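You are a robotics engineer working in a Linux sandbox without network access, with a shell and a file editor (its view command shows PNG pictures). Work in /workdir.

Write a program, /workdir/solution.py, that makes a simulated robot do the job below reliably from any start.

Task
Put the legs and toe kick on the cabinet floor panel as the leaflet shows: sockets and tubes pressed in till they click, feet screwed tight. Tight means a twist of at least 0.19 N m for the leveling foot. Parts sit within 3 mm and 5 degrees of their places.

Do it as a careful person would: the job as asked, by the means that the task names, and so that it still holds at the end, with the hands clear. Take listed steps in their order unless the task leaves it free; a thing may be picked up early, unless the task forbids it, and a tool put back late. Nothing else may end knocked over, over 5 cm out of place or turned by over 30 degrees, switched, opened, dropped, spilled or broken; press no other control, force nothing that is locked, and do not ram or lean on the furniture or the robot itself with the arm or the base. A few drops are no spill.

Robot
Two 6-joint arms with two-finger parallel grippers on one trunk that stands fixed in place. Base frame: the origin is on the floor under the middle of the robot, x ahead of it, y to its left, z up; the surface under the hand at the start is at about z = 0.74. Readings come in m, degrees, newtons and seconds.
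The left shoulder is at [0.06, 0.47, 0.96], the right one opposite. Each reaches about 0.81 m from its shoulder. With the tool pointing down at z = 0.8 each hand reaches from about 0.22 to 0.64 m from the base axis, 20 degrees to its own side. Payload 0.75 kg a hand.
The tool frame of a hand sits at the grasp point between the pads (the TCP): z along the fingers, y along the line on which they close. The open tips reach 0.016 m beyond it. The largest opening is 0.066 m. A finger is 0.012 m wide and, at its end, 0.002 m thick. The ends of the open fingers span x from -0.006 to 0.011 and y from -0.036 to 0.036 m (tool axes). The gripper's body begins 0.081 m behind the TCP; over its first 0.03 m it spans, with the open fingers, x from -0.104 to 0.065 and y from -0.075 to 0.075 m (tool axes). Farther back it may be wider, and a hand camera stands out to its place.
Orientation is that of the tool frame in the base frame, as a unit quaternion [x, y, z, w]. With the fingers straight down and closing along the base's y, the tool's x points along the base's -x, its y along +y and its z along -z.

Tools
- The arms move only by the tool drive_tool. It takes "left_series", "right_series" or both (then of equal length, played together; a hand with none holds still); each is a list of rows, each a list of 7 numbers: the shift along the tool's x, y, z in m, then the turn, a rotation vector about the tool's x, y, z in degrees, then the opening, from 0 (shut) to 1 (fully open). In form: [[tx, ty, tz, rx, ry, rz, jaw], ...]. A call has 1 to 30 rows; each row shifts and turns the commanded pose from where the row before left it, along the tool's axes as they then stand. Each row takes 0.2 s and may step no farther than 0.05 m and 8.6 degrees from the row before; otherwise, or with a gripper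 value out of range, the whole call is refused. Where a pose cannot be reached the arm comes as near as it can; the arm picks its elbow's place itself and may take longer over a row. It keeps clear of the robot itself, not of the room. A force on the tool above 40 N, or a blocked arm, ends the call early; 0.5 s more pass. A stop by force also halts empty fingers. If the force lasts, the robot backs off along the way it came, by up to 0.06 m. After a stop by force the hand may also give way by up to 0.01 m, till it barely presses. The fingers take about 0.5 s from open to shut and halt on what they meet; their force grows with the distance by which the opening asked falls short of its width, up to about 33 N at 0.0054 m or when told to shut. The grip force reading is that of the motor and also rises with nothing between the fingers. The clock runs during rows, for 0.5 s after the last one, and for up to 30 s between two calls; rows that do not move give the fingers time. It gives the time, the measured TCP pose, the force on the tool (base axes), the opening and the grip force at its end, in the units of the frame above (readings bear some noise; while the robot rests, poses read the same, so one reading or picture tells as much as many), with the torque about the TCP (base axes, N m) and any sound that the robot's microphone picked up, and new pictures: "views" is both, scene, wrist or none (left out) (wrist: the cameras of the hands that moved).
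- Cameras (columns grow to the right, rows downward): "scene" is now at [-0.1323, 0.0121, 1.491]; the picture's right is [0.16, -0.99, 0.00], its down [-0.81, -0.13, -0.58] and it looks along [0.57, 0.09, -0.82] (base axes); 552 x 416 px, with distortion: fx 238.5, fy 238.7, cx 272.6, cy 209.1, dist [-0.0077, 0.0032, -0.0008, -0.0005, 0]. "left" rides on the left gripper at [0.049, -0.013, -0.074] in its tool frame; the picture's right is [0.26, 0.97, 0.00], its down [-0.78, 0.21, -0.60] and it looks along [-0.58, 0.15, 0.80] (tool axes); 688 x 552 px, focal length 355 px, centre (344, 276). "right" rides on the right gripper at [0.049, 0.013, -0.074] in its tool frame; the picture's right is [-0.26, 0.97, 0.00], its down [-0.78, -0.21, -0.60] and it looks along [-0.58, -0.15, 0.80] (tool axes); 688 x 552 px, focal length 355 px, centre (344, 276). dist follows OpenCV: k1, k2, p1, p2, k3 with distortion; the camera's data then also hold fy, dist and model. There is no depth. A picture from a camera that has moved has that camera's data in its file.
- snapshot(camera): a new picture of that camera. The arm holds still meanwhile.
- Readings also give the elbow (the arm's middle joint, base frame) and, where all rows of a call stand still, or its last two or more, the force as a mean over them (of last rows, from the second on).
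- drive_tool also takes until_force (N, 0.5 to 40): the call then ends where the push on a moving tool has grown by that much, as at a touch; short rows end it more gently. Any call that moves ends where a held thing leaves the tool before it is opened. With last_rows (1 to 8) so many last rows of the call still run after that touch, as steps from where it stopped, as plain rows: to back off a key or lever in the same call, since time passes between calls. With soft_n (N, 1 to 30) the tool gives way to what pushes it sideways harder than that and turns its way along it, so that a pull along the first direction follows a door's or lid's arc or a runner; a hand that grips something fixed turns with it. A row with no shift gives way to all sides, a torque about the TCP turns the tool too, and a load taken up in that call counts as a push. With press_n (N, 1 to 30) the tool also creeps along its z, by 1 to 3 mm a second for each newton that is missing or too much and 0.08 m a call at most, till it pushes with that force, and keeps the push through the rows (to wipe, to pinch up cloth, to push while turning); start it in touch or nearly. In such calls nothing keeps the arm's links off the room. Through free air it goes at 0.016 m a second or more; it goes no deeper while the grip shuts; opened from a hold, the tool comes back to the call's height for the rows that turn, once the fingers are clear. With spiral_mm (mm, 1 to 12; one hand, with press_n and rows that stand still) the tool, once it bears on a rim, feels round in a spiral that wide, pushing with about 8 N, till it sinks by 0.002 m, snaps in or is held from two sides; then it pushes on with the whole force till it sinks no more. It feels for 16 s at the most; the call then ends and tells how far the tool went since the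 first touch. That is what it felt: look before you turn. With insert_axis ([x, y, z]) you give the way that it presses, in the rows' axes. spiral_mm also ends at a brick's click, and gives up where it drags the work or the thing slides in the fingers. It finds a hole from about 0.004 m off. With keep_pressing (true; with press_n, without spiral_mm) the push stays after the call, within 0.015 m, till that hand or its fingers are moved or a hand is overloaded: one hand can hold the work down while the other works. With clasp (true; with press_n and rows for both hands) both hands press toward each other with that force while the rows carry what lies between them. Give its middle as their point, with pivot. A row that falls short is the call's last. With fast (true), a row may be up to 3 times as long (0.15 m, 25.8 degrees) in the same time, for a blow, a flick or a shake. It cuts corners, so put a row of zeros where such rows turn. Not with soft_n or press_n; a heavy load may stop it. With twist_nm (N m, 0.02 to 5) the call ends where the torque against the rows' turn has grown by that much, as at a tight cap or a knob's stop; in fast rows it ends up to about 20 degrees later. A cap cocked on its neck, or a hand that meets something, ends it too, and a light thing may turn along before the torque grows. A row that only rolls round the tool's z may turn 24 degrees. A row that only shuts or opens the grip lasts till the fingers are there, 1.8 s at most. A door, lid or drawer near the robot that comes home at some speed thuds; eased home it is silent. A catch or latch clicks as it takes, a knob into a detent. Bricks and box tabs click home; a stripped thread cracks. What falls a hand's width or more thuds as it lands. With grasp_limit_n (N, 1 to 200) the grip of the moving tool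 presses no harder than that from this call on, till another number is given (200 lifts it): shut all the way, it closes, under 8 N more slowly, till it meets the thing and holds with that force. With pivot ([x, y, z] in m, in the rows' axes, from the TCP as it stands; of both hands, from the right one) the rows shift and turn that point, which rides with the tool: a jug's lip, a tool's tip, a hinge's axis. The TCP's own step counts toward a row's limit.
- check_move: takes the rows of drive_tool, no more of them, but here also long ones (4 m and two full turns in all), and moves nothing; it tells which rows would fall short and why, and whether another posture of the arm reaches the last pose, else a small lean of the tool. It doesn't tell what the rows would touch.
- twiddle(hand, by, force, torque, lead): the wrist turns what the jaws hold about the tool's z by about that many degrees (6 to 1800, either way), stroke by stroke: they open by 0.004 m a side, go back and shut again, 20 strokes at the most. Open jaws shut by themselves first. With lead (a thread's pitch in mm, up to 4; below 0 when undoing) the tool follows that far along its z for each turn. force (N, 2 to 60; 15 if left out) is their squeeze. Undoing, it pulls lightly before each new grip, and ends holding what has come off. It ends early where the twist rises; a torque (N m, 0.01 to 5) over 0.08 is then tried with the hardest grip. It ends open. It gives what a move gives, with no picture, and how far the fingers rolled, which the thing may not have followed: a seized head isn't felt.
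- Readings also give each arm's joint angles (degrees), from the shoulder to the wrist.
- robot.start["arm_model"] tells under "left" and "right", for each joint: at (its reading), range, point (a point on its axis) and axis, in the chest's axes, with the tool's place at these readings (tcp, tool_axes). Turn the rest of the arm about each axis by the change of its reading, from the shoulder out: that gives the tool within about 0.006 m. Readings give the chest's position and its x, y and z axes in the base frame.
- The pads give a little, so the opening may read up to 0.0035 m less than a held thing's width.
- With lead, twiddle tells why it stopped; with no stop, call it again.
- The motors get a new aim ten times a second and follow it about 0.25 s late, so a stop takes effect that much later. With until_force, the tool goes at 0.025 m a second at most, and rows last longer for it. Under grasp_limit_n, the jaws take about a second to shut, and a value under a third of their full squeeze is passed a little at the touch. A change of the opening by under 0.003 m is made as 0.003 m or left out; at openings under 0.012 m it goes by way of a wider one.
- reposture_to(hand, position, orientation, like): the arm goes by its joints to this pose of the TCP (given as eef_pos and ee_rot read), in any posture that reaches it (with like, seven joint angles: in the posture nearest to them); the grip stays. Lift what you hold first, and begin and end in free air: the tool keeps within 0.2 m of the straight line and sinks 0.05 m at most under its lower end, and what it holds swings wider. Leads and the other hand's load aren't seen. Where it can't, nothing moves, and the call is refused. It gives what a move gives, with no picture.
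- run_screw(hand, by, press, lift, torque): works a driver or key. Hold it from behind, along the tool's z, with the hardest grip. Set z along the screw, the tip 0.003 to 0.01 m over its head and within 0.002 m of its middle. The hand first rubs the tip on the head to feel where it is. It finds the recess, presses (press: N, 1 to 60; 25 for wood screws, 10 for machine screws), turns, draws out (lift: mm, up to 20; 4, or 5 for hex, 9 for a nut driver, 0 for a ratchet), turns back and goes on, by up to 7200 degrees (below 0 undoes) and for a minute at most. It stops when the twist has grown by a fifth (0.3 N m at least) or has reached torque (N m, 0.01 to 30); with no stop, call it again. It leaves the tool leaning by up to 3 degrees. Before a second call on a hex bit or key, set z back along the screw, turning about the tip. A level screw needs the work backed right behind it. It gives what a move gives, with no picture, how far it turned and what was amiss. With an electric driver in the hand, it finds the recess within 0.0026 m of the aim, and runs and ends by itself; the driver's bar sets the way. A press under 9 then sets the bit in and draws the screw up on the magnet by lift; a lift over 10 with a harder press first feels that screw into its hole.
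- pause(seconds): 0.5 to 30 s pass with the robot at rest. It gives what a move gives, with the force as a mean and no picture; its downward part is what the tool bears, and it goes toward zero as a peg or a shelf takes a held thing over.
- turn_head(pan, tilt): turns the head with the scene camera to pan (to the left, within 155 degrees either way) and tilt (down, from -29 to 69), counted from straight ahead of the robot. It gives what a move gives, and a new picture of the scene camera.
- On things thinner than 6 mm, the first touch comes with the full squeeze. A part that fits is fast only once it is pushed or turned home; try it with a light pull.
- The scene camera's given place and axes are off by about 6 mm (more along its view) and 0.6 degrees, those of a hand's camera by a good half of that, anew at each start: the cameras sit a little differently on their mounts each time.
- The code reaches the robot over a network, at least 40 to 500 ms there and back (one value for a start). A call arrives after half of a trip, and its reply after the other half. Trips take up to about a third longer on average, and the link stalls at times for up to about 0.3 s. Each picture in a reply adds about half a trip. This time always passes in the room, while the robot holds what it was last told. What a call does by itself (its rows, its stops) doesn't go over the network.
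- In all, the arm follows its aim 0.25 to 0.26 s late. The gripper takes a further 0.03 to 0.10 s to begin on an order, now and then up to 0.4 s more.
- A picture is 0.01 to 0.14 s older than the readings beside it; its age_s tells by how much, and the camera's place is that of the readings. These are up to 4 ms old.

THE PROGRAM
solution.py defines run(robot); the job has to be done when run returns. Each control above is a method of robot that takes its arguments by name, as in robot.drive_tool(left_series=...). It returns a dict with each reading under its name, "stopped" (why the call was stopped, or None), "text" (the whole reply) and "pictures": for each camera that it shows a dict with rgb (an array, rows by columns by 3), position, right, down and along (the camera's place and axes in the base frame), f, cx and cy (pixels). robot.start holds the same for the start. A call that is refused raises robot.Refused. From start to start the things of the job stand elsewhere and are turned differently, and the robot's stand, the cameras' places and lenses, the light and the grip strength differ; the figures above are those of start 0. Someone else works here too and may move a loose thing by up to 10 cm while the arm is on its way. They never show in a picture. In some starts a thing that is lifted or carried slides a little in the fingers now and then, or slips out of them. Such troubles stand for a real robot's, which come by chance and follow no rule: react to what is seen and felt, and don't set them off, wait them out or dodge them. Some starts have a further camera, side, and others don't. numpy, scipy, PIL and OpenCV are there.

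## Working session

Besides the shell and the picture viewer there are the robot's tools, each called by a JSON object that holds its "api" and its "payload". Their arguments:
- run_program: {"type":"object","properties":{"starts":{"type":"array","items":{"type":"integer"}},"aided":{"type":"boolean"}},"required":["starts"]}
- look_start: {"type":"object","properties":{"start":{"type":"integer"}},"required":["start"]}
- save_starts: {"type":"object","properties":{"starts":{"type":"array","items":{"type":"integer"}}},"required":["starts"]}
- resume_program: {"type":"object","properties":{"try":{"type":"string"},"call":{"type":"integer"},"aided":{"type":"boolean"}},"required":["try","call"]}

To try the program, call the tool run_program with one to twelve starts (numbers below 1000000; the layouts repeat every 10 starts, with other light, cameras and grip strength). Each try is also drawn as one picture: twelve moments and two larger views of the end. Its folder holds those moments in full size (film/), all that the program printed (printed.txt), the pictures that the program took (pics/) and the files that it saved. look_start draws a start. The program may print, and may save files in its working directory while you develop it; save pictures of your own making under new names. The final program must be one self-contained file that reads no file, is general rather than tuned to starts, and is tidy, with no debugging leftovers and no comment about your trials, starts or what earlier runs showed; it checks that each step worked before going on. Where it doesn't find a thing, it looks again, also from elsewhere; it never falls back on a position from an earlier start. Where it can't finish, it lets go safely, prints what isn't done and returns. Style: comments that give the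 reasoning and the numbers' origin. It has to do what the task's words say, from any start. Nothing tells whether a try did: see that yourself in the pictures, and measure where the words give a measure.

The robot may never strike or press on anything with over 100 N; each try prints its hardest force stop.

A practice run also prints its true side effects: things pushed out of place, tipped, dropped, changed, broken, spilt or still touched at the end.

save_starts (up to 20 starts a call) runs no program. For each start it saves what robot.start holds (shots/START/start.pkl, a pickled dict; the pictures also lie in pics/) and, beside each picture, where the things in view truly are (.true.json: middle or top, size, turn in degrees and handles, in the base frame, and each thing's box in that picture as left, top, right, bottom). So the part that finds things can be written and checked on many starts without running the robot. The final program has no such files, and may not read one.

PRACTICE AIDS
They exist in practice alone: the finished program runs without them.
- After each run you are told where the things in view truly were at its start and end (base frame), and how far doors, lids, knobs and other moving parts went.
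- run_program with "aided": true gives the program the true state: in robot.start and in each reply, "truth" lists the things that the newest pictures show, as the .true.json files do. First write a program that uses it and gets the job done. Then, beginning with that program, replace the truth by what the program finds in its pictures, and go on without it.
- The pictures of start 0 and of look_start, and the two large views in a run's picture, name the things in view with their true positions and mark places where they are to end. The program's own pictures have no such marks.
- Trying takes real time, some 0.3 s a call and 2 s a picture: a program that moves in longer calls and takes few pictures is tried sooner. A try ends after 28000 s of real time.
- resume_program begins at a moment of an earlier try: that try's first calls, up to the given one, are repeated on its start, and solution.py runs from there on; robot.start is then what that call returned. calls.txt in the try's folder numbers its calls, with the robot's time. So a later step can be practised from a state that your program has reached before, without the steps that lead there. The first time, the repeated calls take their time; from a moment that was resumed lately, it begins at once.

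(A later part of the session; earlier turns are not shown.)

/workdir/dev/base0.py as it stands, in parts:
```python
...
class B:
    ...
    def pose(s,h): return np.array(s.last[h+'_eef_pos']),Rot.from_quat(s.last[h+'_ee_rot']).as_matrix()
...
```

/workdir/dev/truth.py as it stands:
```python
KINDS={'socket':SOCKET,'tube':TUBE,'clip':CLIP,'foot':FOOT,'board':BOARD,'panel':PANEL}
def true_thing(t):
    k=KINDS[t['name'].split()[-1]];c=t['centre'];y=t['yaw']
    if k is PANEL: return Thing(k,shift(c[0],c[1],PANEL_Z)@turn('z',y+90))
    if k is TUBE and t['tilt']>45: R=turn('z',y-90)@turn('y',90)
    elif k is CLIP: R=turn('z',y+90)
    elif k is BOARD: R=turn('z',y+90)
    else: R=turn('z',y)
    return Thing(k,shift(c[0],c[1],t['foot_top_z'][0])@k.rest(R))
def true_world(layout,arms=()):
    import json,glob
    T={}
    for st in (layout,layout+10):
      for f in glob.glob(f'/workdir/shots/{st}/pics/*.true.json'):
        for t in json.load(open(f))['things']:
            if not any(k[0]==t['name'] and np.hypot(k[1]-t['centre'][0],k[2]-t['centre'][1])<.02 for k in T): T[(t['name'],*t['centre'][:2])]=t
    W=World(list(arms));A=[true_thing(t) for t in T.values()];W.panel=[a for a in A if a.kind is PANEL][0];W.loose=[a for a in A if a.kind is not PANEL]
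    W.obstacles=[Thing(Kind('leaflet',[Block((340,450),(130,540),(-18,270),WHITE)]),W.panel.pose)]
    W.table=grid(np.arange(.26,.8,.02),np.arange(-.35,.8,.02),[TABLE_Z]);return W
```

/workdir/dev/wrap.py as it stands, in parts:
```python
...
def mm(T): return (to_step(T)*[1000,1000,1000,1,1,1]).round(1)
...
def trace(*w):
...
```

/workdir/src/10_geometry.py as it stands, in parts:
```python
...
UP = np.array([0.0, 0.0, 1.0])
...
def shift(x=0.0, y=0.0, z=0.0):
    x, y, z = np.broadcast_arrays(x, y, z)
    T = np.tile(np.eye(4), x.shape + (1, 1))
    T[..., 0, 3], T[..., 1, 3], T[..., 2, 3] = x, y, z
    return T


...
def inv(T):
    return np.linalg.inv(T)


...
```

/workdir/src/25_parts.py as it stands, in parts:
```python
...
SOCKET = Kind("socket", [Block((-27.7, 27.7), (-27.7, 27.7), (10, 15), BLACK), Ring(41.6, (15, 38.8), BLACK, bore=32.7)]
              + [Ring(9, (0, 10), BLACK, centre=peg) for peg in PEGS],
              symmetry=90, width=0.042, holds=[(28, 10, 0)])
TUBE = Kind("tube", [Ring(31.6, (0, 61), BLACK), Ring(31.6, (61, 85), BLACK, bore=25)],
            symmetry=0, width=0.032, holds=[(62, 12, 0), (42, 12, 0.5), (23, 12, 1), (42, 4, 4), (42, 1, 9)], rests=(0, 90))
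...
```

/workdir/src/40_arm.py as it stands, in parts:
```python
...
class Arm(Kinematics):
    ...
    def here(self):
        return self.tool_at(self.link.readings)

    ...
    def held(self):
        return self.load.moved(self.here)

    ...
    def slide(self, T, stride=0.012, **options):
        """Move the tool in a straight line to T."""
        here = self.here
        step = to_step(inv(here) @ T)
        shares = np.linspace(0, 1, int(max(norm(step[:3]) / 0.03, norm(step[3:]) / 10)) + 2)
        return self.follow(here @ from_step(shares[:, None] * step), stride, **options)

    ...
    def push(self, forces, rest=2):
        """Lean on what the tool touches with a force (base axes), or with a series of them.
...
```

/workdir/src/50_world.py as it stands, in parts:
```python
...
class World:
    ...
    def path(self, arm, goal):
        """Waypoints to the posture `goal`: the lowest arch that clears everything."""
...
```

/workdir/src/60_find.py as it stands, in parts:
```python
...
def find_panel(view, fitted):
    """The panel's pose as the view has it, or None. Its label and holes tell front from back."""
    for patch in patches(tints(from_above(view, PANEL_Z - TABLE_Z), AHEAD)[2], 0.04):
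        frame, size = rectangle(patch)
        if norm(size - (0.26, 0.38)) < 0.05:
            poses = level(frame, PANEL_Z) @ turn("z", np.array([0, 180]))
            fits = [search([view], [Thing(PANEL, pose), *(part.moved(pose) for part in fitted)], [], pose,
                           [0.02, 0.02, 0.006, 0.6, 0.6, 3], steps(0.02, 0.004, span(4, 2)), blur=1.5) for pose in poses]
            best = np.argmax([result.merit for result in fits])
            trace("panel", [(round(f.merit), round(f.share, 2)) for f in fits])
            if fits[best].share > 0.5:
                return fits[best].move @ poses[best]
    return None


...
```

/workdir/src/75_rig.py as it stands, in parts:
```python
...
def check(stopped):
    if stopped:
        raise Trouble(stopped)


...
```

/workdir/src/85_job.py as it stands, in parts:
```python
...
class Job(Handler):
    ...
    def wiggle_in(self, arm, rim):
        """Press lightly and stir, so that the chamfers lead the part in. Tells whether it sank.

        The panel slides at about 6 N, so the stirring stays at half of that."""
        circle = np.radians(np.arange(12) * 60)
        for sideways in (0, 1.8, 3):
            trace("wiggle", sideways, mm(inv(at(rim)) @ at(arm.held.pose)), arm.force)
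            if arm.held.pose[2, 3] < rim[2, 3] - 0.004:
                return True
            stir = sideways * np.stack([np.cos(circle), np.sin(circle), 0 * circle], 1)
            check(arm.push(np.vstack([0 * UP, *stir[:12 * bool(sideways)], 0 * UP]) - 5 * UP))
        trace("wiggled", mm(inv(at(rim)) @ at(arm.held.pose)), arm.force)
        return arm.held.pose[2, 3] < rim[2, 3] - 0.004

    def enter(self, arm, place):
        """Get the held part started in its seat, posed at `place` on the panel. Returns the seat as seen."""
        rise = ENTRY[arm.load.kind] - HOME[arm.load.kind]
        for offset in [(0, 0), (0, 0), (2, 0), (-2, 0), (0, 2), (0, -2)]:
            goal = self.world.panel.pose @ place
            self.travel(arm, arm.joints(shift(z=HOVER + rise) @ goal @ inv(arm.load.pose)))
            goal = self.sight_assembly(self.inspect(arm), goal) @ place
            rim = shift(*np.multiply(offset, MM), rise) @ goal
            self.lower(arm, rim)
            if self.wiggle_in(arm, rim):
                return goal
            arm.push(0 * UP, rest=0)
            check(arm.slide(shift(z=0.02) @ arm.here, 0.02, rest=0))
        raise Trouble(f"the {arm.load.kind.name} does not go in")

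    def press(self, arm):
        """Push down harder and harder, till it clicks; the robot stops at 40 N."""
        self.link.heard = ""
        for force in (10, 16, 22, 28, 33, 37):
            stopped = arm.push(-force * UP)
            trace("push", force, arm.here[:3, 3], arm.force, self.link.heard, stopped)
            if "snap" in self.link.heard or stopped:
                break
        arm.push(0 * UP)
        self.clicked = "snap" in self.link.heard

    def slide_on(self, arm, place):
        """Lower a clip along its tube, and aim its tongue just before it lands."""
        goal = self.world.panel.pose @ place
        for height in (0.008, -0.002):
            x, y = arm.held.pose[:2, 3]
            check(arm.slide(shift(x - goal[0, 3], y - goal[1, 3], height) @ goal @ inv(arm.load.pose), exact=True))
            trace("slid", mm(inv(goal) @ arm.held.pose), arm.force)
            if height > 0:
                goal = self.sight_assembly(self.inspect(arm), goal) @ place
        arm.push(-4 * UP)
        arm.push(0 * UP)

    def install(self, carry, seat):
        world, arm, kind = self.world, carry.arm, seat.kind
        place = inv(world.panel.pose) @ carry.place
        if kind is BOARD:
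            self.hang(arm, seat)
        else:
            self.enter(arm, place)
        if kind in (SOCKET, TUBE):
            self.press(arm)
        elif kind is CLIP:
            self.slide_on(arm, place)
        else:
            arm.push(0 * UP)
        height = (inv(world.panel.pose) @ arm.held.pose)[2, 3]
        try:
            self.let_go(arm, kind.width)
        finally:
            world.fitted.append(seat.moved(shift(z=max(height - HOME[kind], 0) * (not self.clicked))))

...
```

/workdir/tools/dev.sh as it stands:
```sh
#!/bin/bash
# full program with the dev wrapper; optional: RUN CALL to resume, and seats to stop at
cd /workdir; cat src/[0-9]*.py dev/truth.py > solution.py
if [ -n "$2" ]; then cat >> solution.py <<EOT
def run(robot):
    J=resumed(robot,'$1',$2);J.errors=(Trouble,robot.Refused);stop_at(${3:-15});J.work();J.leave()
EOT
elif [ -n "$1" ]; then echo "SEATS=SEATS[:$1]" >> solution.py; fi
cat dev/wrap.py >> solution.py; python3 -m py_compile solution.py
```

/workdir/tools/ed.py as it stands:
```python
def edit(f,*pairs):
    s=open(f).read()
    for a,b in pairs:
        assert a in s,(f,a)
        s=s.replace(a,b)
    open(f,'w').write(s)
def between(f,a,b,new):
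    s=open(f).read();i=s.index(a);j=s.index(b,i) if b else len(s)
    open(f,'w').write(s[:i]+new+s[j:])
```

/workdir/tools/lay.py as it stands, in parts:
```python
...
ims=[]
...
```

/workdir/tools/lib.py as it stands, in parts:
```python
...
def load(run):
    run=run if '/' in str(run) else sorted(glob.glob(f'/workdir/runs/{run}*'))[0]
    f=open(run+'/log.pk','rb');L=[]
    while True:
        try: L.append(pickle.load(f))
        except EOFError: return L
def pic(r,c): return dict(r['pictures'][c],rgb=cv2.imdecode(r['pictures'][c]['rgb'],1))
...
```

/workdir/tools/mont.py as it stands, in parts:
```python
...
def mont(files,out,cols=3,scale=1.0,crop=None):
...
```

```bash
cd /workdir && grep -v -E "calib|misses|identify|ends" runs/017_start3/out.txt | cut -c1-190
```

```text
[3 12s] panel [(54, np.float64(0.53)), (276, np.float64(0.99))]
[3 12s] board [(79, np.float64(0.9)), (82, np.float64(1.0))]
[35 112s] panel [(53, np.float64(0.52)), (278, np.float64(1.0))]
[35 112s] board [(79, np.float64(0.9)), (82, np.float64(1.0))]
[56 154s] checkpoint
[56 154s] == the socket at the rear right left 1.6 True 0.0 tilts 10.0 10.0
[59 162s] take socket share 0.77 n 161 [ 0.8  1.2 -0.5 -0.1  0.   0.3]
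[61 166s] at grasp [-0.9  0.1 -0.3  0.1  0.  -0. ] [-3.2 -1.6  3.6]
[62 168s] gripped 0.0396 [-1.2 -1.5  3.7]
[65 174s] held socket share 0.80 n 182 [ 3.7  0.6  0.5 -0.2  1.9  2.3]
[65 174s] seat  share 0.98 n 101 [-0.2  0.6  0.5  0.  -0.  -0.1]
[67 178s] over [-0.   0.5  6.4  0.   0.   0. ]
[68 180s] wiggle 0 [ 1.1 -0.1 -1.8  0.   0.   0. ] [-0.4 -1.1  4.5]
[69 182s] wiggle 1.8 [ 1.  -0.1 -3.4  0.   0.   0. ] [ 3.2 -3.6  5.9]
[70 186s] wiggle 3 [ 1.1 -0.2 -5.6  0.   0.   0. ] [ 4.4 -2.9  7. ]
[71 187s] push 10 [0.4907 0.0987 0.7865] [ 1.7  0.1 14.1]   None
[72 189s] push 16 [0.4908 0.0987 0.7827] [ 1.5  0.9 19.2]    None
[73 191s] push 22 [0.4911 0.0986 0.7821] [ 3.9 -3.9 26.8]    snap None
[77 197s] seat  share 1.00 n 150 [ 0.1 -0.   0.   0.1  0.  -0.1]
[77 197s] part socket share 0.74 n 128 [-0.6  0.3  0.6 -0.2 -0.2  0. ]
[77 197s] off [-0.5  0.2  0.6  0.3  0.   0. ]
[77 197s] DONE the socket at the rear right
[77 197s] checkpoint
[77 197s] == the socket at the rear left left 1.0 True 0.0 tilts 0.0 0.0
[79 201s] take socket share 0.84 n 165 [ 0.6  0.9 -0.3  0.   0.   0.1]
[82 207s] at grasp [ 0.1 -0.4  0.6  0.  -0.1 -0.1] [-4.7 -0.4  2.2]
[83 208s] gripped 0.0406 [-2.6 -1.1  1.8]
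[86 212s] held socket share 0.79 n 172 [ 3.   0.1 -0.3  0.2  0.9 -3.5]
[86 212s] seat  share 1.00 n 54 [-0.2 -0.1  0.7  0.  -0.   0.2]
[90 218s] over [-1.3 -0.4  1.3  0.   0.   0. ]
[91 220s] wiggle 0 [-0.1  0.3 -0.3  0.   0.   0. ] [-5.   1.3  0.4]
[92 222s] wiggle 1.8 [-0.2  0.1 -3.3  0.   0.   0. ] [ 1.1 -0.3  3.6]
[93 226s] wiggle 3 [-0.2  0.4 -5.8  0.   0.   0. ] [ 2.9 -0.6  6.4]
[94 227s] push 10 [0.4968 0.3692 0.7853] [ 4.1 -1.1 12.7]   None
[95 229s] push 16 [0.4967 0.3691 0.7815] [ 4.8 -1.  13.9]   snap None
[99 234s] seat  share 1.00 n 83 [-1.3  0.4 -0.1  0.  -0.  -0.1]
[99 234s] part socket share 0.80 n 151 [ 0.1  0.   0.4  0.2 -0.4 -0. ]
[99 234s] off [ 0.3  0.1  0.4  0.4  0.  -0. ]
[99 234s] DONE the socket at the rear left
[99 234s] checkpoint
[99 234s] == the socket at the front right left 1.0 True 0.0 tilts 0.0 0.0
[101 238s] take socket share 0.86 n 175 [-0.6  0.8  0.1 -0.  -0.1 -0.1]
[103 242s] at grasp [ 0.1 -0.8  0.4  0.  -0.1 -0.2] [1.2 0.  1.6]
[104 244s] gripped 0.0403 [2.2 0.2 6.6]
[107 250s] held socket share 0.77 n 166 [ 0.4  0.2 -0.2  0.5  0.2 -0.2]
[107 250s] seat  share 0.99 n 119 [ 1.1 -0.7  0.3  0.   0.  -0.1]
[111 257s] over [-1.1 -0.9  2.8  0.   0.   0. ]
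[112 258s] wiggle 0 [-2.  -1.7  0.5  0.   0.   0. ] [ 0.  -1.   2.1]
[113 260s] wiggle 1.8 [-2.2 -1.4 -0.3  0.   0.   0. ] [ 0.7 -2.2  9.1]
[114 264s] wiggle 3 [-2.1 -0.9 -0.5  0.   0.   0. ] [ 0.4 -2.  10.7]
[115 267s] wiggled [-1.6 -1.  -0.8  0.   0.   0. ] [ 0.6 -1.5 10.4]
[119 271s] held socket share 0.78 n 175 [-0.1 -0.1  0.2  0.4 -0.4 -0.4]
[119 271s] seat  share 0.99 n 117 [-0.1  0.  -0.2  0.   0.   0. ]
[121 275s] over [-0.   0.1  6.8  0.   0.   0. ]
[122 276s] wiggle 0 [ 0.7  0.2 -1.4  0.   0.   0. ] [0.1 0.7 3.9]
[123 278s] wiggle 1.8 [ 0.5  0.4 -2.6  0.   0.   0. ] [ 0.3 -1.7  5.1]
[124 282s] wiggle 3 [ 0.3  0.2 -4.5  0.   0.   0. ] [ 0.7 -2.9  3.1]
[125 283s] push 10 [0.3436 0.1007 0.7852] [ 0.4 -1.8 11.5]   None
[126 285s] push 16 [0.3434 0.1009 0.781 ] [ 2.5 -4.  14.3]   snap None
[130 290s] seat  share 0.98 n 186 [ 0.   0.  -0.2 -0.   0.   0.1]
[130 290s] part socket share 0.81 n 166 [ 0.1  0.3  0.9 -0.4  0.3  0.1]
[130 290s] off [-0.   0.1  0.9  0.5  0.   0.1]
[130 290s] DONE the socket at the front right
[130 290s] checkpoint
[130 290s] == the socket at the front left left 1.0 True 0.0 tilts 0.0 0.0
[132 294s] take socket share 0.85 n 167 [0.7 0.6 0.1 0.1 0.  0. ]
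[134 299s] at grasp [ 1.   0.2  0.7  0.   0.1 -0.5] [0.3 1.  2. ]
[135 300s] gripped 0.0409 [1.9 1.1 6.1]
[138 304s] held socket share 0.80 n 169 [ 0.6 -0.  -0.8  0.2  0.1  0.1]
[138 304s] seat  share 0.93 n 283 [-0.1  0.4  0.1 -0.  -0.  -0. ]
[141 308s] over [ 0.3 -0.7  4.2  0.   0.   0. ]
[142 310s] wiggle 0 [ 0.5  0.  -1.9  0.   0.   0. ] [0.5 0.3 4.9]
[143 311s] wiggle 1.8 [ 0.4 -0.  -2.3  0.   0.   0. ] [ 0.5 -0.2  6.1]
[144 315s] wiggle 3 [ 0.5  0.  -3.4  0.   0.   0. ] [ 2.4 -1.1  3.5]
[145 319s] wiggled [ 0.5  0.  -3.9  0.   0.   0. ] [ 1.7 -0.5  7.1]
[149 323s] held socket share 0.71 n 151 [ 0.1 -0.5 -1.  -0.7 -0.9 -0.5]
[149 323s] seat  share 0.93 n 241 [ 0.5 -6.2 -0.2 -0.1 -0.  -1.4]
[153 329s] over [-0.5 -1.5  2.7  0.   0.   0. ]
[154 331s] wiggle 0 [-1.1 -0.1 -1.   0.   0.   0. ] [-4.2  0.3  1.6]
[155 332s] wiggle 1.8 [-0.6 -0.2 -1.9  0.   0.   0. ] [ 1.1 -0.3  6.4]
[156 336s] wiggle 3 [-0.3 -0.1 -3.3  0.   0.   0. ] [ 0.9 -0.3  3.8]
[157 340s] wiggled [-0.4 -0.  -4.2  0.   0.   0. ] [ 0.4 -0.8  5.9]
[158 342s] push 10 [0.3486 0.367  0.7872] [ 0.1 -0.1 10.8]   None
[159 343s] push 16 [0.3484 0.3669 0.7858] [ 2.  -1.7 17.3]    None
[160 344s] push 22 [0.3482 0.3667 0.7827] [ 3.7  0.2 17.1]     None
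[161 346s] push 28 [0.3486 0.3663 0.7803] [ 3.5 -0.3 23.7]     snap None
[165 351s] seat  share 0.94 n 300 [-0.5  0.  -0.1  0.  -0.   0.1]
[165 351s] part socket share 0.77 n 125 [-0.2 -0.1  0.4 -0.1 -0.  -0. ]
[165 351s] off [-0.2 -0.2  0.4  0.1  0.  -0. ]
[165 351s] DONE the socket at the front left
[165 351s] checkpoint
[165 351s] == the tube at the rear right right 6.9 True 0.0 tilts 40.0 50.0
[168 360s] take tube share 0.95 n 172 [-0.4  0.  -1.9 -0.  -0.   0.1]
[170 365s] at grasp [ 0.6  0.2 -0.8 -0.2 -0.1  0.1] [ 0.2 -0.1  1.8]
[171 366s] gripped 0.0304 [ 3.2 -0.1  4.1]
[174 372s] held tube share 0.97 n 145 [-1.5  0.   0.  -0.1  0.2  0. ]
[174 372s] seat  share 0.91 n 170 [0.4 0.7 0.4 0.1 0.  0. ]
[177 377s] over [0.4 0.  3.9 0.  0.  0. ]
[178 378s] wiggle 0 [ 1.7 -1.6 -0.9  0.   0.   0. ] [0.2 0.1 0.5]
[179 380s] wiggle 1.8 [ -1.8  -5.9 -13.5   0.    0.    0. ] [-1.6 -1.   4.5]
[180 382s] push 10 [0.4811 0.0856 0.8391] [ 1.3  2.8 13.8]   None
[181 384s] push 16 [0.4808 0.0855 0.8383] [ 0.2  2.1 18.8]    None
[182 386s] push 22 [0.4805 0.0857 0.8379] [-1.  -0.1 25.3]     None
[183 388s] push 28 [0.4804 0.0857 0.8376] [ 3.2  4.2 32.2]      None
[184 390s] push 33 [0.4797 0.0853 0.8349] [-0.1  1.7 36.1]       None
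[185 392s] push 37 [0.4794 0.0857 0.834 ] [0.4 0.7 1.2]        stopped in row 5 (right hand): the force on the tool passed its limit at 40 N (the readings are from after the stop); the comma
[189 397s] seat  share 0.93 n 265 [-0.5 -1.2 -0.2  0.   0.1 -0.1]
[189 397s] part tube share 0.93 n 132 [ 0.  -0.8 -3.8  0.8 -0.1  0. ]
[189 397s] off [ 0.1 -0.2  1.4  0.8  0.   0. ]
[192 411s] seat  share 0.92 n 196 [ 0.5  0.5  0.9  0.1 -0.1 -0.1]
[192 411s] part tube share 0.77 n 71 [ 0.1  0.3 -0.3 -0.1  0.  -0. ]
[198 423s] push 10 [0.4866 0.0869 0.848 ] [ 1.7 -1.3 16.6]   None
[199 424s] push 16 [0.4869 0.0868 0.8478] [-5.5  4.5 20.7]    None
[200 426s] push 22 [0.4864 0.0875 0.8472] [-4.3  6.  27.6]    snap None
[203 432s] seat  share 0.92 n 195 [-0.2 -0.   0.5  0.  -0.   0.1]
[203 432s] part tube share 0.76 n 70 [ 0.4  0.5 -1.3 -0.2  0.2 -0. ]
[203 432s] off [ 0.4  0.4 -0.3  0.4  0.  -0. ]
[203 432s] DONE the tube at the rear right
[206 441s] real 506 cpu 28
```

```bash
cd /workdir && cat > /tmp/e.py <<'EOF'
import sys;sys.path.insert(0,'tools')
from ed import *
f='src/85_job.py'
between(f,'        circle = np.radians','    def enter(','''        def depth():
            trace("wiggle", mm(inv(rim) @ arm.held.pose), arm.force)
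            return rim[2, 3] - arm.held.pose[2, 3]

        circle = np.radians(np.arange(12) * 60)
        for sideways in (0, 1.8, 3):
            stir = sideways * np.stack([np.cos(circle), np.sin(circle), 0 * circle], 1)
            check(arm.push(np.vstack([0 * UP, *stir[:12 * bool(sideways)], 0 * UP]) - 5 * UP))
            if 0.0015 < depth() < 0.004:
                check(arm.push(-11 * UP))       # it has found the hole, but is a tight fit
            if depth() > 0.004:
                return True
        return False

''')
between(f,'    def press(','    def slide_on','''    def press(self, arm, most):
        """Push down harder and harder, till it clicks."""
        self.link.heard = ""
        for force in np.linspace(12, most, 5):
            stopped = arm.push(-force * UP)
            trace("push", force, arm.here[:3, 3], arm.force, self.link.heard.strip(), stopped and stopped[:60])
            if "snap" in self.link.heard or stopped:
                break
        arm.push(0 * UP)
        self.clicked = "snap" in self.link.heard

''')
edit(f,('''            self.enter(arm, place)
        if kind in (SOCKET, TUBE):
            self.press(arm)
''','''            goal = self.enter(arm, place)
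        if kind is TUBE:
            # It has dropped in askew, as the arm gives unevenly; it would jam if pressed like that.
            arm.push(0 * UP, rest=0)
            check(arm.slide(shift(z=min(arm.held.pose[2, 3] - goal[2, 3], 0.007)) @ goal @ inv(arm.load.pose)))
            trace("straight", mm(inv(goal) @ arm.held.pose), arm.force)
        if kind in (SOCKET, TUBE):
            self.press(arm, 30)     # from about 33 N on it slides in the fingers
'''),("        self.press(arm)\n        check(arm.slide(shift(z=0.04)","        self.press(arm, 36)     # the robot stops at 40 N\n        check(arm.slide(shift(z=0.04)"))
edit('src/60_find.py',("round(f.share, 2))","round(float(f.share), 2))"))
EOF
python3 /tmp/e.py; tools/dev.sh
cat > tools/o.sh <<'EOF'
#!/bin/bash
# compact log of run $1 from call $2 to $3
f=$(ls -d /workdir/runs/$1* | head -1)/out.txt
grep -v -E "calib|misses|identify|ends|checkpoint" $f | awk -v a=${2:-0} -v b=${3:-99999} '{n=substr($1,2)+0; if ($1 !~ /^\[/ || (n>=a && n<=b)) print}' | sed -E 's/  +/ /g; s/\[ /[/g; s/ \]/]/g; s/ share / /; s/ None$//' | cut -c1-170 | uniq
EOF
chmod +x tools/o.sh
```

```text
(no output)
```

{"api": "run_program", "payload": {"starts": [3], "aided": true}}

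```text
start 3: the program ran to its end; ended at 690 s after 339 calls; force stops 0; side effects: none; picture: runs/018_start3/film.png
truly, at the start (base frame, m): cabinet floor panel middle [0.406, 0.228, 0.749], turned -91.0 degrees; toe kick clip middle [0.587, 0.629, 0.757], turned -155.0 degrees; toe kick clip middle [0.587, 0.463, 0.757], turned -3.0 degrees; toe kick board middle [0.636, 0.148, 0.789], turned -98.0 degrees; leg socket middle [0.333, 0.523, 0.759], turned -90.0 degrees; leg tube middle [0.387, -0.009, 0.755], turned 85.0 degrees; leveling foot middle [0.534, -0.025, 0.757], turned 161.0 degrees; leg socket middle [0.293, 0.652, 0.759], turned -78.0 degrees; leg tube middle [0.312, -0.285, 0.755], turned 59.0 degrees; leveling foot middle [0.352, -0.11, 0.757], turned -99.0 degrees; leg socket middle [0.429, 0.504, 0.759], turned -153.0 degrees; leg tube middle [0.466, -0.126, 0.755], turned -178.0 degrees; leveling foot middle [0.623, -0.119, 0.757], turned -153.0 degrees; leg socket middle [0.42, 0.593, 0.759], turned -107.0 degrees; leg tube middle [0.445, -0.251, 0.755], turned 69.0 degrees; leveling foot middle [0.614, -0.238, 0.757], turned 110.0 degrees
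truly, at the end (base frame, m): cabinet floor panel middle [0.404, 0.229, 0.749], turned -91.0 degrees; toe kick clip middle [0.574, 0.68, 0.757], turned -155.0 degrees; toe kick clip middle [0.375, 0.232, 0.775], turned -73.0 degrees; toe kick board middle [0.636, 0.148, 0.789], turned -98.0 degrees; leg socket middle [0.342, 0.365, 0.767], turned -91.0 degrees; leg tube middle [0.335, 0.096, 0.806], turned -157.0 degrees; leveling foot middle [0.534, -0.025, 0.757], turned 161.0 degrees; leg socket middle [0.335, 0.095, 0.767], turned 179.0 degrees; leg tube middle [0.483, 0.092, 0.806], turned 39.0 degrees; leveling foot middle [0.352, -0.11, 0.757], turned -99.0 degrees; leg socket middle [0.49, 0.361, 0.767], turned 179.0 degrees; leg tube middle [0.342, 0.365, 0.806], turned 30.0 degrees; leveling foot middle [0.623, -0.119, 0.757], turned -153.0 degrees; leg socket middle [0.483, 0.092, 0.766], turned 179.0 degrees; leg tube middle [0.49, 0.362, 0.806], turned 179.0 degrees; leveling foot middle [0.614, -0.238, 0.757], turned 110.0 degrees
While fitting the tube at the rear right: the tube can't be made out in the fingers
While fitting the tube at the rear right: the tube has slid too far to be set down here
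While fitting the clip at the front right: the left arm has no free way
While fitting the clip at the front right: the clip is not where it was
CRASH  where it was

During handling of the above exception, another exception occurred:

Traceback (most recent call last):
  File "solution.py", line 2130, in run
    try: _run(_Logged(robot))
         ~~~~^^^^^^^^^^^^^^^^
  File "solution.py", line 2030, in run
    job.work()
    ~~~~~~~~^^
  File "solution.py", line 2013, in work
    trace("TROUBLE", trouble)
    ~~~~~^^^^^^^^^^^^^^^^^^^^
  File "solution.py", line 2074, in trace
    if _TR[0]>=MAX_TROUBLE: raise RuntimeError('too many troubles')
                            ^^^^^^^^^^^^^^^^^^^^^^^^^^^^^^^^^^^^^^^
RuntimeError: too many troubles
```

```bash
cd /workdir && tools/o.sh 018 | sed -n '/== the tube/,$p' | grep -v "^ " | head -150
```

```text
[143 299s] == the tube at the rear right right 7.3 True 0.0 tilts 40.0 50.0
[146 308s] take tube 0.93 n 167 [-0.6 0.6 -1.2 -0. -0. -0.2]
[148 313s] at grasp [-0.6 -0.2 -0.3 0. -0.3 0.1] [1.7 0.7 1.5]
[149 314s] gripped 0.03 [0.8 -0.8 3.8]
[152 320s] held tube 0.29 n 45 [4.2 -0.4 -4.4 0.1 28.4 -2.2]
[152 320s] TROUBLE the tube can't be made out in the fingers
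[155 327s] held tube 1.00 n 203 [5.6 -0.1 -3.5 -0.2 -34. -8.5]
[155 327s] TROUBLE the tube has slid too far to be set down here
[159 333s] held tube 0.96 n 195 [-0. -0. 0. -0.1 0.2 0.]
[161 336s] down [2.9 0.6 0.6 0.1 -0.2 0.6] [-3.1 -3.6 4.9]
[165 344s] panel [(121, 0.69), (238, 0.95)]
[165 344s] board [(73, 0.87), (78, 0.99)]
[165 344s] forgotten tube [0.4716 -0.119 0.7558]
[167 350s] == the tube at the rear right right 6.4 True 0.0 tilts 40.0 40.0
[169 358s] take tube 0.76 n 160 [0.8 1.9 -0.3 0. 0.2 0.]
[171 362s] at grasp [0.4 -0.5 -0.7 -0.2 0. -0.2] [0.3 -0.4 1.7]
[172 364s] gripped 0.0304 [3.6 0.6 4.9]
[175 370s] held tube 0.92 n 180 [-0. -0.2 0.4 0.5 0.5 -0.1]
[175 370s] seat 0.96 n 73 [1.5 1.7 1.8 0.2 -0. 0.2]
[177 374s] over [0. 0.4 6.1 0. 0. 0.]
[179 377s] wiggle [1.9 -5.1 -13.5 -1. -0.4 -0.1] [-0.7 -1.6 2.6]
[181 380s] straight [0.6 -1.6 4.7 -0.5 0. -0.3] [-9. -11.3 2.1]
[182 383s] push 12.0 [0.4881 0.0979 0.8302] [4.5 5.6 13.5]
[183 385s] push 16.5 [0.4882 0.0977 0.8299] [-2.4 -3.4 21.1]
[184 387s] push 21.0 [0.4885 0.0978 0.829] [1.3 -1. 25.4] snap
[188 394s] seat 0.81 n 132 [-1. -2.3 -0.5 0.1 -0. 0.]
[188 394s] part tube 0.92 n 108 [0.2 0.3 -0.3 0.3 -0.3 0.]
[188 394s] off [0.4 0.5 -0.3 0.4 0. 0.]
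[188 394s] DONE the tube at the rear right
[188 394s] == the tube at the rear left right 10.0 False 0.0 tilts 40.0 50.0
[190 399s] take tube 0.93 n 171 [-0.9 0.1 -0.9 -0. -0. -0.1]
[192 404s] at grasp [-0.3 -0.3 -0.5 0.1 0. 0.] [8.1 2.3 -2.9]
[193 405s] gripped 0.0304 [9.1 1.3 -1.5]
[196 412s] held tube 0.98 n 155 [-1.6 -0.1 0.5 0.8 -0.5 0.1]
[198 416s] down [0.2 -3.3 -0.8 -0.3 0.1 -0.3] [-1.8 -7. 2.6]
[200 420s] == the tube at the rear left left 0.0 True 0.0 tilts 0.0 0.0
[204 435s] take tube 0.89 n 153 [2.8 -0.8 0.3 -0.1 -0.2 0.]
[206 439s] at grasp [0.7 -0.1 0.3 0.2 -0.1 0.1] [0.3 0.1 1.6]
[207 440s] gripped 0.0304 [-0.1 0.3 6.9]
[210 444s] held tube 0.72 n 60 [0.8 0.1 -1. 0.6 -0.6 0.1]
[210 444s] seat 0.90 n 116 [0.9 1.1 0.4 -0. 0. -0.1]
[212 447s] over [-0.1 0.2 7.4 0. 0. 0.]
[214 450s] wiggle [0.8 1.9 -7.2 0.4 -0.1 0.6] [0.1 -0.7 2.2]
[216 453s] straight [0.7 1.4 6.9 0.2 0. 0.1] [-0.3 -0.4 2.2]
[217 455s] push 12.0 [0.4935 0.3699 0.8304] [5.5 0.1 9.1]
[218 456s] push 16.5 [0.4938 0.3702 0.8295] [3.2 0.5 19.2]
[219 458s] push 21.0 [0.4951 0.3698 0.8287] [2.8 0.6 24.2] snap
[223 464s] seat 0.91 n 150 [-1.6 0.2 0.2 -0. -0. 0.1]
[223 464s] part tube 0.73 n 49 [0. -0.9 0.1 -1.4 0.2 -0.1]
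[223 464s] off [-0.2 -2. 0.1 1.5 0. 0.]
[223 464s] DONE the tube at the rear left
[223 464s] == the tube at the front right right 11.4 False 0.0 tilts 10.0 10.0
[227 478s] take tube 0.93 n 155 [1.3 0.2 -2.8 -0. -0. -0.2]
[229 482s] at grasp [-0.4 -0.8 0. -0. 0.1 0.1] [-0.6 0. 1.5]
[230 484s] gripped 0.029 [-1. 0.5 3.1]
[233 488s] held tube 1.00 n 170 [-2.6 0.1 -1.3 0.9 -0.3 0.1]
[235 492s] down [-0.6 1.7 -0.9 -0.2 0.1 0.1] [-2.7 -1.2 10.4]
[237 495s] == the tube at the front right right 6.3 True 0.0 tilts 50.0 40.0
[239 503s] take tube 0.95 n 185 [0.1 -0.3 0.5 -0.3 -0.3 -0.]
[242 508s] at grasp [0.3 0.2 1.3 -0.4 0.2 -0.1] [0.8 0.7 1.1]
[243 510s] gripped 0.0304 [1.5 -0.7 3.4]
[246 518s] held tube 0.86 n 60 [0.3 0.1 -0.4 -0.2 0.6 0.]
[246 518s] seat 0.98 n 175 [1. -0.8 0.4 0. 0. -0.]
[249 523s] over [-0.2 -0.6 3.5 0. 0. 0.]
[251 526s] wiggle [-0.4 -0.5 -3.2 -0. 0.3 -0.2] [-1.5 0.1 6.9]
[252 528s] wiggle [-5.2 0.8 -16.3 0.5 1.5 -0.] [3.4 3.5 9.2]
[254 531s] straight [-2.6 0.5 6. 0.2 0.4 -0.] [3.2 3. -1.2]
[255 534s] push 12.0 [0.3413 0.0959 0.8268] [0.7 0.8 13.6]
[256 536s] push 16.5 [0.3414 0.0969 0.8261] [-2. -0.8 20.4] snap
[260 542s] seat 0.91 n 220 [0.2 0. 0.8 -0. 0. 0.1]
[260 542s] part tube 0.81 n 80 [-0. -1.2 0.4 0.5 -0. -0.]
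[260 542s] off [-0. -0.8 0.4 0.5 0. -0.]
[260 542s] DONE the tube at the front right
[260 542s] == the tube at the front left right 12.4 False 0.0 tilts 10.0 10.0
[262 548s] take tube 0.79 n 130 [0.1 0.7 -1.9 0.1 -0. -0.2]
[264 553s] at grasp [-0.6 0.4 -0.4 -0.1 0.2 -0.3] [-6.3 -5.8 2.1]
[265 554s] gripped 0.029 [-0.6 -1.9 3.3]
[268 559s] held tube 0.96 n 165 [-2.1 0.2 -1.4 -1. -0.5 -0.1]
[270 563s] down [0.1 -0.1 -0.5 -0.1 0.2 0.1] [-3.6 -6.3 3.4]
[272 567s] == the tube at the front left left 6.4 True 0.0 tilts 40.0 50.0
[276 583s] take tube 0.93 n 173 [-0.1 -0.7 0.8 -0. 0.2 0.2]
[278 587s] at grasp [0.3 -1.1 -0.8 -0. 0.2 -0.2] [-3.1 8.2 1.8]
[279 588s] gripped 0.0304 [-1.5 3.7 2.]
[282 595s] held tube 0.88 n 150 [-14.6 -0.3 3.6 0.1 9. -1.]
[282 595s] seat 0.86 n 79 [-0.5 0.5 0.4 0. -0. 0.]
[286 601s] over [0.1 0.1 3.6 0. 0. 0.]
[288 604s] wiggle [-0.3 -0.1 -3.5 0.1 0.3 0.4] [-2.1 -0.2 2.3]
[289 606s] wiggle [-0.6 0.8 -10.6 0.2 0.2 0.5] [0.4 -0.1 1.3]
[291 608s] straight [-0.3 -0.2 8.1 0.1 0.2 0.1] [0.8 -1.4 1.5]
[292 610s] push 12.0 [0.3621 0.3625 0.827] [0.6 -0.1 5.1]
[293 611s] push 16.5 [0.3622 0.3626 0.8266] [3.3 -0.9 20.2]
[294 612s] push 21.0 [0.3627 0.3627 0.8256] [2.1 -0.4 24.6] snap
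[298 618s] seat 0.84 n 254 [-0.3 0. -0. 0. 0. -0.1]
[298 618s] part tube 0.86 n 98 [0.4 -0. 0.5 0. 0.2 0.]
[298 618s] off [0.2 -0. 0.5 0.2 0. -0.]
[298 618s] DONE the tube at the front left
[298 618s] == the clip at the front right left 0.1 True 0.0 tilts 0.0 0.0
[300 622s] take clip 0.47 n 121 [0.4 0.5 0.4 0.1 -0. 0.3]
[303 628s] at grasp [1.1 0.9 1. -0.3 0.4 -0.3] [-0.7 -0.6 1.1]
[304 629s] gripped 0.0422 [-6.6 -0.1 4.2]
[307 634s] held clip 0.54 n 245 [-1.2 -0.2 0.5 -0.5 1.4 -2.1]
[307 634s] seat 0.83 n 202 [1. -1.1 0. -0. -0. -0.]
[309 639s] over [0. 0.5 5.6 0. 0. 0.]
[311 642s] wiggle [-0.7 0.1 -4.7 0.1 0.4 0.1] [0.3 -2. 2.6]
[312 644s] slid [-0.7 0.8 7.2 0.2 -0. -0.1] [0.9 -1.6 2.2]
[313 644s] held clip 0.52 n 151 [-0.3 -0.1 1.1 0.1 -1. -0.]
[313 644s] seat 0.73 n 226 [-0.3 -0. 0.7 0.3 -0.2 0.2]
[314 646s] slid [0.2 0.2 2.1 0.1 -0.1 -0.4] [-3.7 4.9 5.8]
[319 653s] seat 0.84 n 380 [-0.2 -0.4 -0.2 0.4 -0. -0.1]
[319 653s] part clip 0.68 n 132 [0.3 0.6 0. -0.6 0.6 0.5]
[319 653s] off [0.1 0.5 2.8 0.8 0. 0.5]
[319 653s] == the clip at the front right left 0.0 True 0.0 tilts 1.0 0.0
[321 655s] take clip 0.70 n 130 [0.3 0.1 -0.6 0. 0. -0.6]
[323 660s] at grasp [-0.8 1.1 -0.1 0.1 0.1 0.5] [0. -0.7 1.9]
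[324 661s] gripped 0.0419 [0.4 -1.3 5.6]
[325 662s] TROUBLE the left arm has no free way
[330 669s] held clip 0.53 n 260 [-0.1 -0.5 -0.7 0.4 -0.2 -0.6]
[332 673s] down [-0.9 -0.4 1.2 0. 0.1 0.1] [-4. 2.7 9.9]
[337 682s] panel [(96, 0.59), (275, 0.94)]
[337 682s] board [(72, 0.87), (78, 0.99)]
[337 682s] == the clip at the front right left 0.7 True 0.0 tilts 10.0 10.0
[339 690s] take clip 0.02 n 3 [0. 4. 0.1 0. 0. -0.7]
[339 690s] TROUBLE the clip is not where it was
[339 690s] Traceback (most recent call last):
<run_path>.Trouble: the clip is not where it was

During handling of the above exception, another exception occurred:

Traceback (most recent call last):
RuntimeError: too many troubles

[339 690s] real 819 cpu 41
```

```bash
cd /workdir && cat tools/mont.py | head -20; cat > tools/m.py <<'EOF'
import sys,glob,cv2,numpy as np
d=sorted(glob.glob(f'/workdir/runs/{sys.argv[1]}*'))[0];ims=[]
for a in sys.argv[2:]:
    n=''.join(c for c in a if c.isdigit());t=a[len(n):]
    f=sorted(glob.glob(f'{d}/d{int(n):04d}{t}*.jpg'))
    if f: ims.append(cv2.imread(f[-1]))
    else: print('none',a)
k=2 if len(ims) in (2,4) else min(3,len(ims));ims=[cv2.resize(i,(688,552)) for i in ims]
while len(ims)%k: ims.append(0*ims[0])
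im=np.vstack([np.hstack(ims[i:i+k]) for i in range(0,len(ims),k)])
if k==3: im=cv2.resize(im,None,fx=.8,fy=.8,interpolation=cv2.INTER_AREA)
cv2.imwrite('/tmp/m.png',im)
EOF
python3 tools/m.py 018 152held 155held 282held 300take 307held 319part
```

```text
import sys,cv2,numpy as np
def mont(files,out,cols=3,scale=1.0,crop=None):
    ims=[]
    for f in files:
        im=cv2.imread(f) if isinstance(f,str) else f
        if crop: im=im[crop[1]:crop[3],crop[0]:crop[2]]
        im=cv2.resize(im,None,fx=scale,fy=scale,interpolation=cv2.INTER_CUBIC if scale>1 else cv2.INTER_AREA)
        if isinstance(f,str): cv2.putText(im,f[-28:],(3,14),0,0.45,(0,255,255),1)
        ims.append(im)
    h=max(i.shape[0] for i in ims);w=max(i.shape[1] for i in ims)
    rows=(len(ims)+cols-1)//cols
    M=np.zeros((rows*h,cols*w,3),np.uint8)
    for k,i in enumerate(ims): M[k//cols*h:k//cols*h+i.shape[0],k%cols*w:k%cols*w+i.shape[1]]=i
    cv2.imwrite(out,M)
if __name__=='__main__':
    mont(sys.argv[4:],sys.argv[1],int(sys.argv[2]),float(sys.argv[3]))
```

View /tmp/m.png

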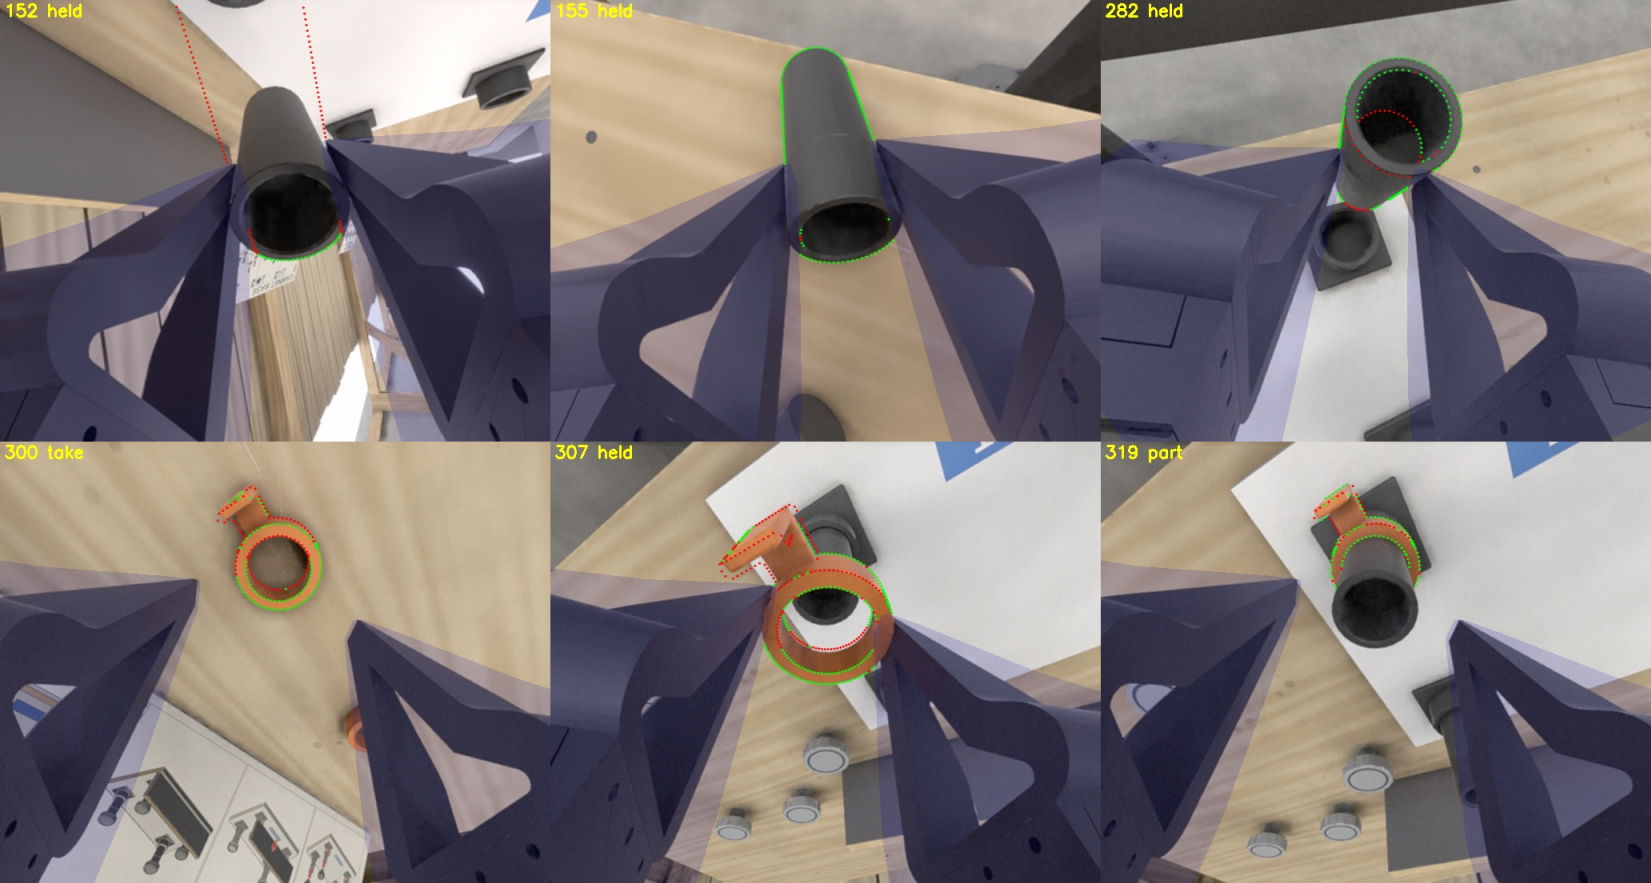

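```bash
cd /workdir && cat > /tmp/z.py <<'EOF'
exec(open('tools/lib.py').read())
L=load('018');ims=[]
for n,box in ((300,(230,40,450,230)),(307,(180,60,460,320)),(313,(180,60,460,320)),(319,(230,40,450,270))):
    r=[r for _,_,r in L if r['N']==n][0];im=pic(r,'left')['rgb'][box[1]:box[3],box[0]:box[2],::-1]
    ims.append(cv2.resize(im,None,fx=700/im.shape[1],fy=700/im.shape[1],interpolation=cv2.INTER_CUBIC))
mont(ims,'/tmp/m.png',2)
r=[r for _,_,r in L if r['N']==319][0]
for t in r['truth']['things'] if isinstance(r['truth'],dict) else r['truth']:
    if 'clip' in t['name'] or t['centre'][2]>.76: print({k:v for k,v in t.items() if k not in('box',)})
EOF
python3 /tmp/z.py | cut -c1-330
```

```text
{'name': 'toe kick clip', 'centre': [0.587, 0.629, 0.757], 'size': [0.044, 0.059, 0.034], 'yaw': -155.0, 'tilt': 0, 'foot_top_z': [0.74, 0.774]}
{'name': 'toe kick clip', 'centre': [0.328, 0.095, 0.803], 'size': [0.044, 0.059, 0.034], 'yaw': -90.0, 'tilt': 0, 'foot_top_z': [0.786, 0.82]}
{'name': 'toe kick board', 'centre': [0.636, 0.148, 0.789], 'size': [0.38, 0.025, 0.098], 'yaw': -98.0, 'tilt': 0, 'foot_top_z': [0.74, 0.838]}
{'name': 'leg socket', 'centre': [0.342, 0.365, 0.767], 'size': [0.056, 0.056, 0.039], 'yaw': -91.0, 'tilt': 0, 'foot_top_z': [0.747, 0.786]}
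{'name': 'leg tube', 'centre': [0.335, 0.094, 0.806], 'size': [0.032, 0.031, 0.085], 'yaw': -157.0, 'tilt': 0, 'foot_top_z': [0.763, 0.849]}
{'name': 'leg socket', 'centre': [0.335, 0.095, 0.767], 'size': [0.056, 0.056, 0.039], 'yaw': 179.0, 'tilt': 0, 'foot_top_z': [0.747, 0.787]}
{'name': 'leg tube', 'centre': [0.483, 0.091, 0.806], 'size': [0.032, 0.031, 0.085], 'yaw': 39.0, 'tilt': 0, 'foot_top_z': [0.763, 0.848]}
{'name': 'leg socket', 'centre': [0.49, 0.361, 0.767], 'size': [0.056, 0.056, 0.039], 'yaw': 179.0, 'tilt': 0, 'foot_top_z': [0.747, 0.786]}
{'name': 'leg tube', 'centre': [0.342, 0.365, 0.806], 'size': [0.032, 0.031, 0.085], 'yaw': 30.0, 'tilt': 0, 'foot_top_z': [0.763, 0.848]}
{'name': 'leg socket', 'centre': [0.483, 0.091, 0.766], 'size': [0.056, 0.056, 0.039], 'yaw': 179.0, 'tilt': 0, 'foot_top_z': [0.747, 0.786]}
{'name': 'leg tube', 'centre': [0.49, 0.361, 0.806], 'size': [0.032, 0.031, 0.085], 'yaw': 179.0, 'tilt': 0, 'foot_top_z': [0.763, 0.848]}
```

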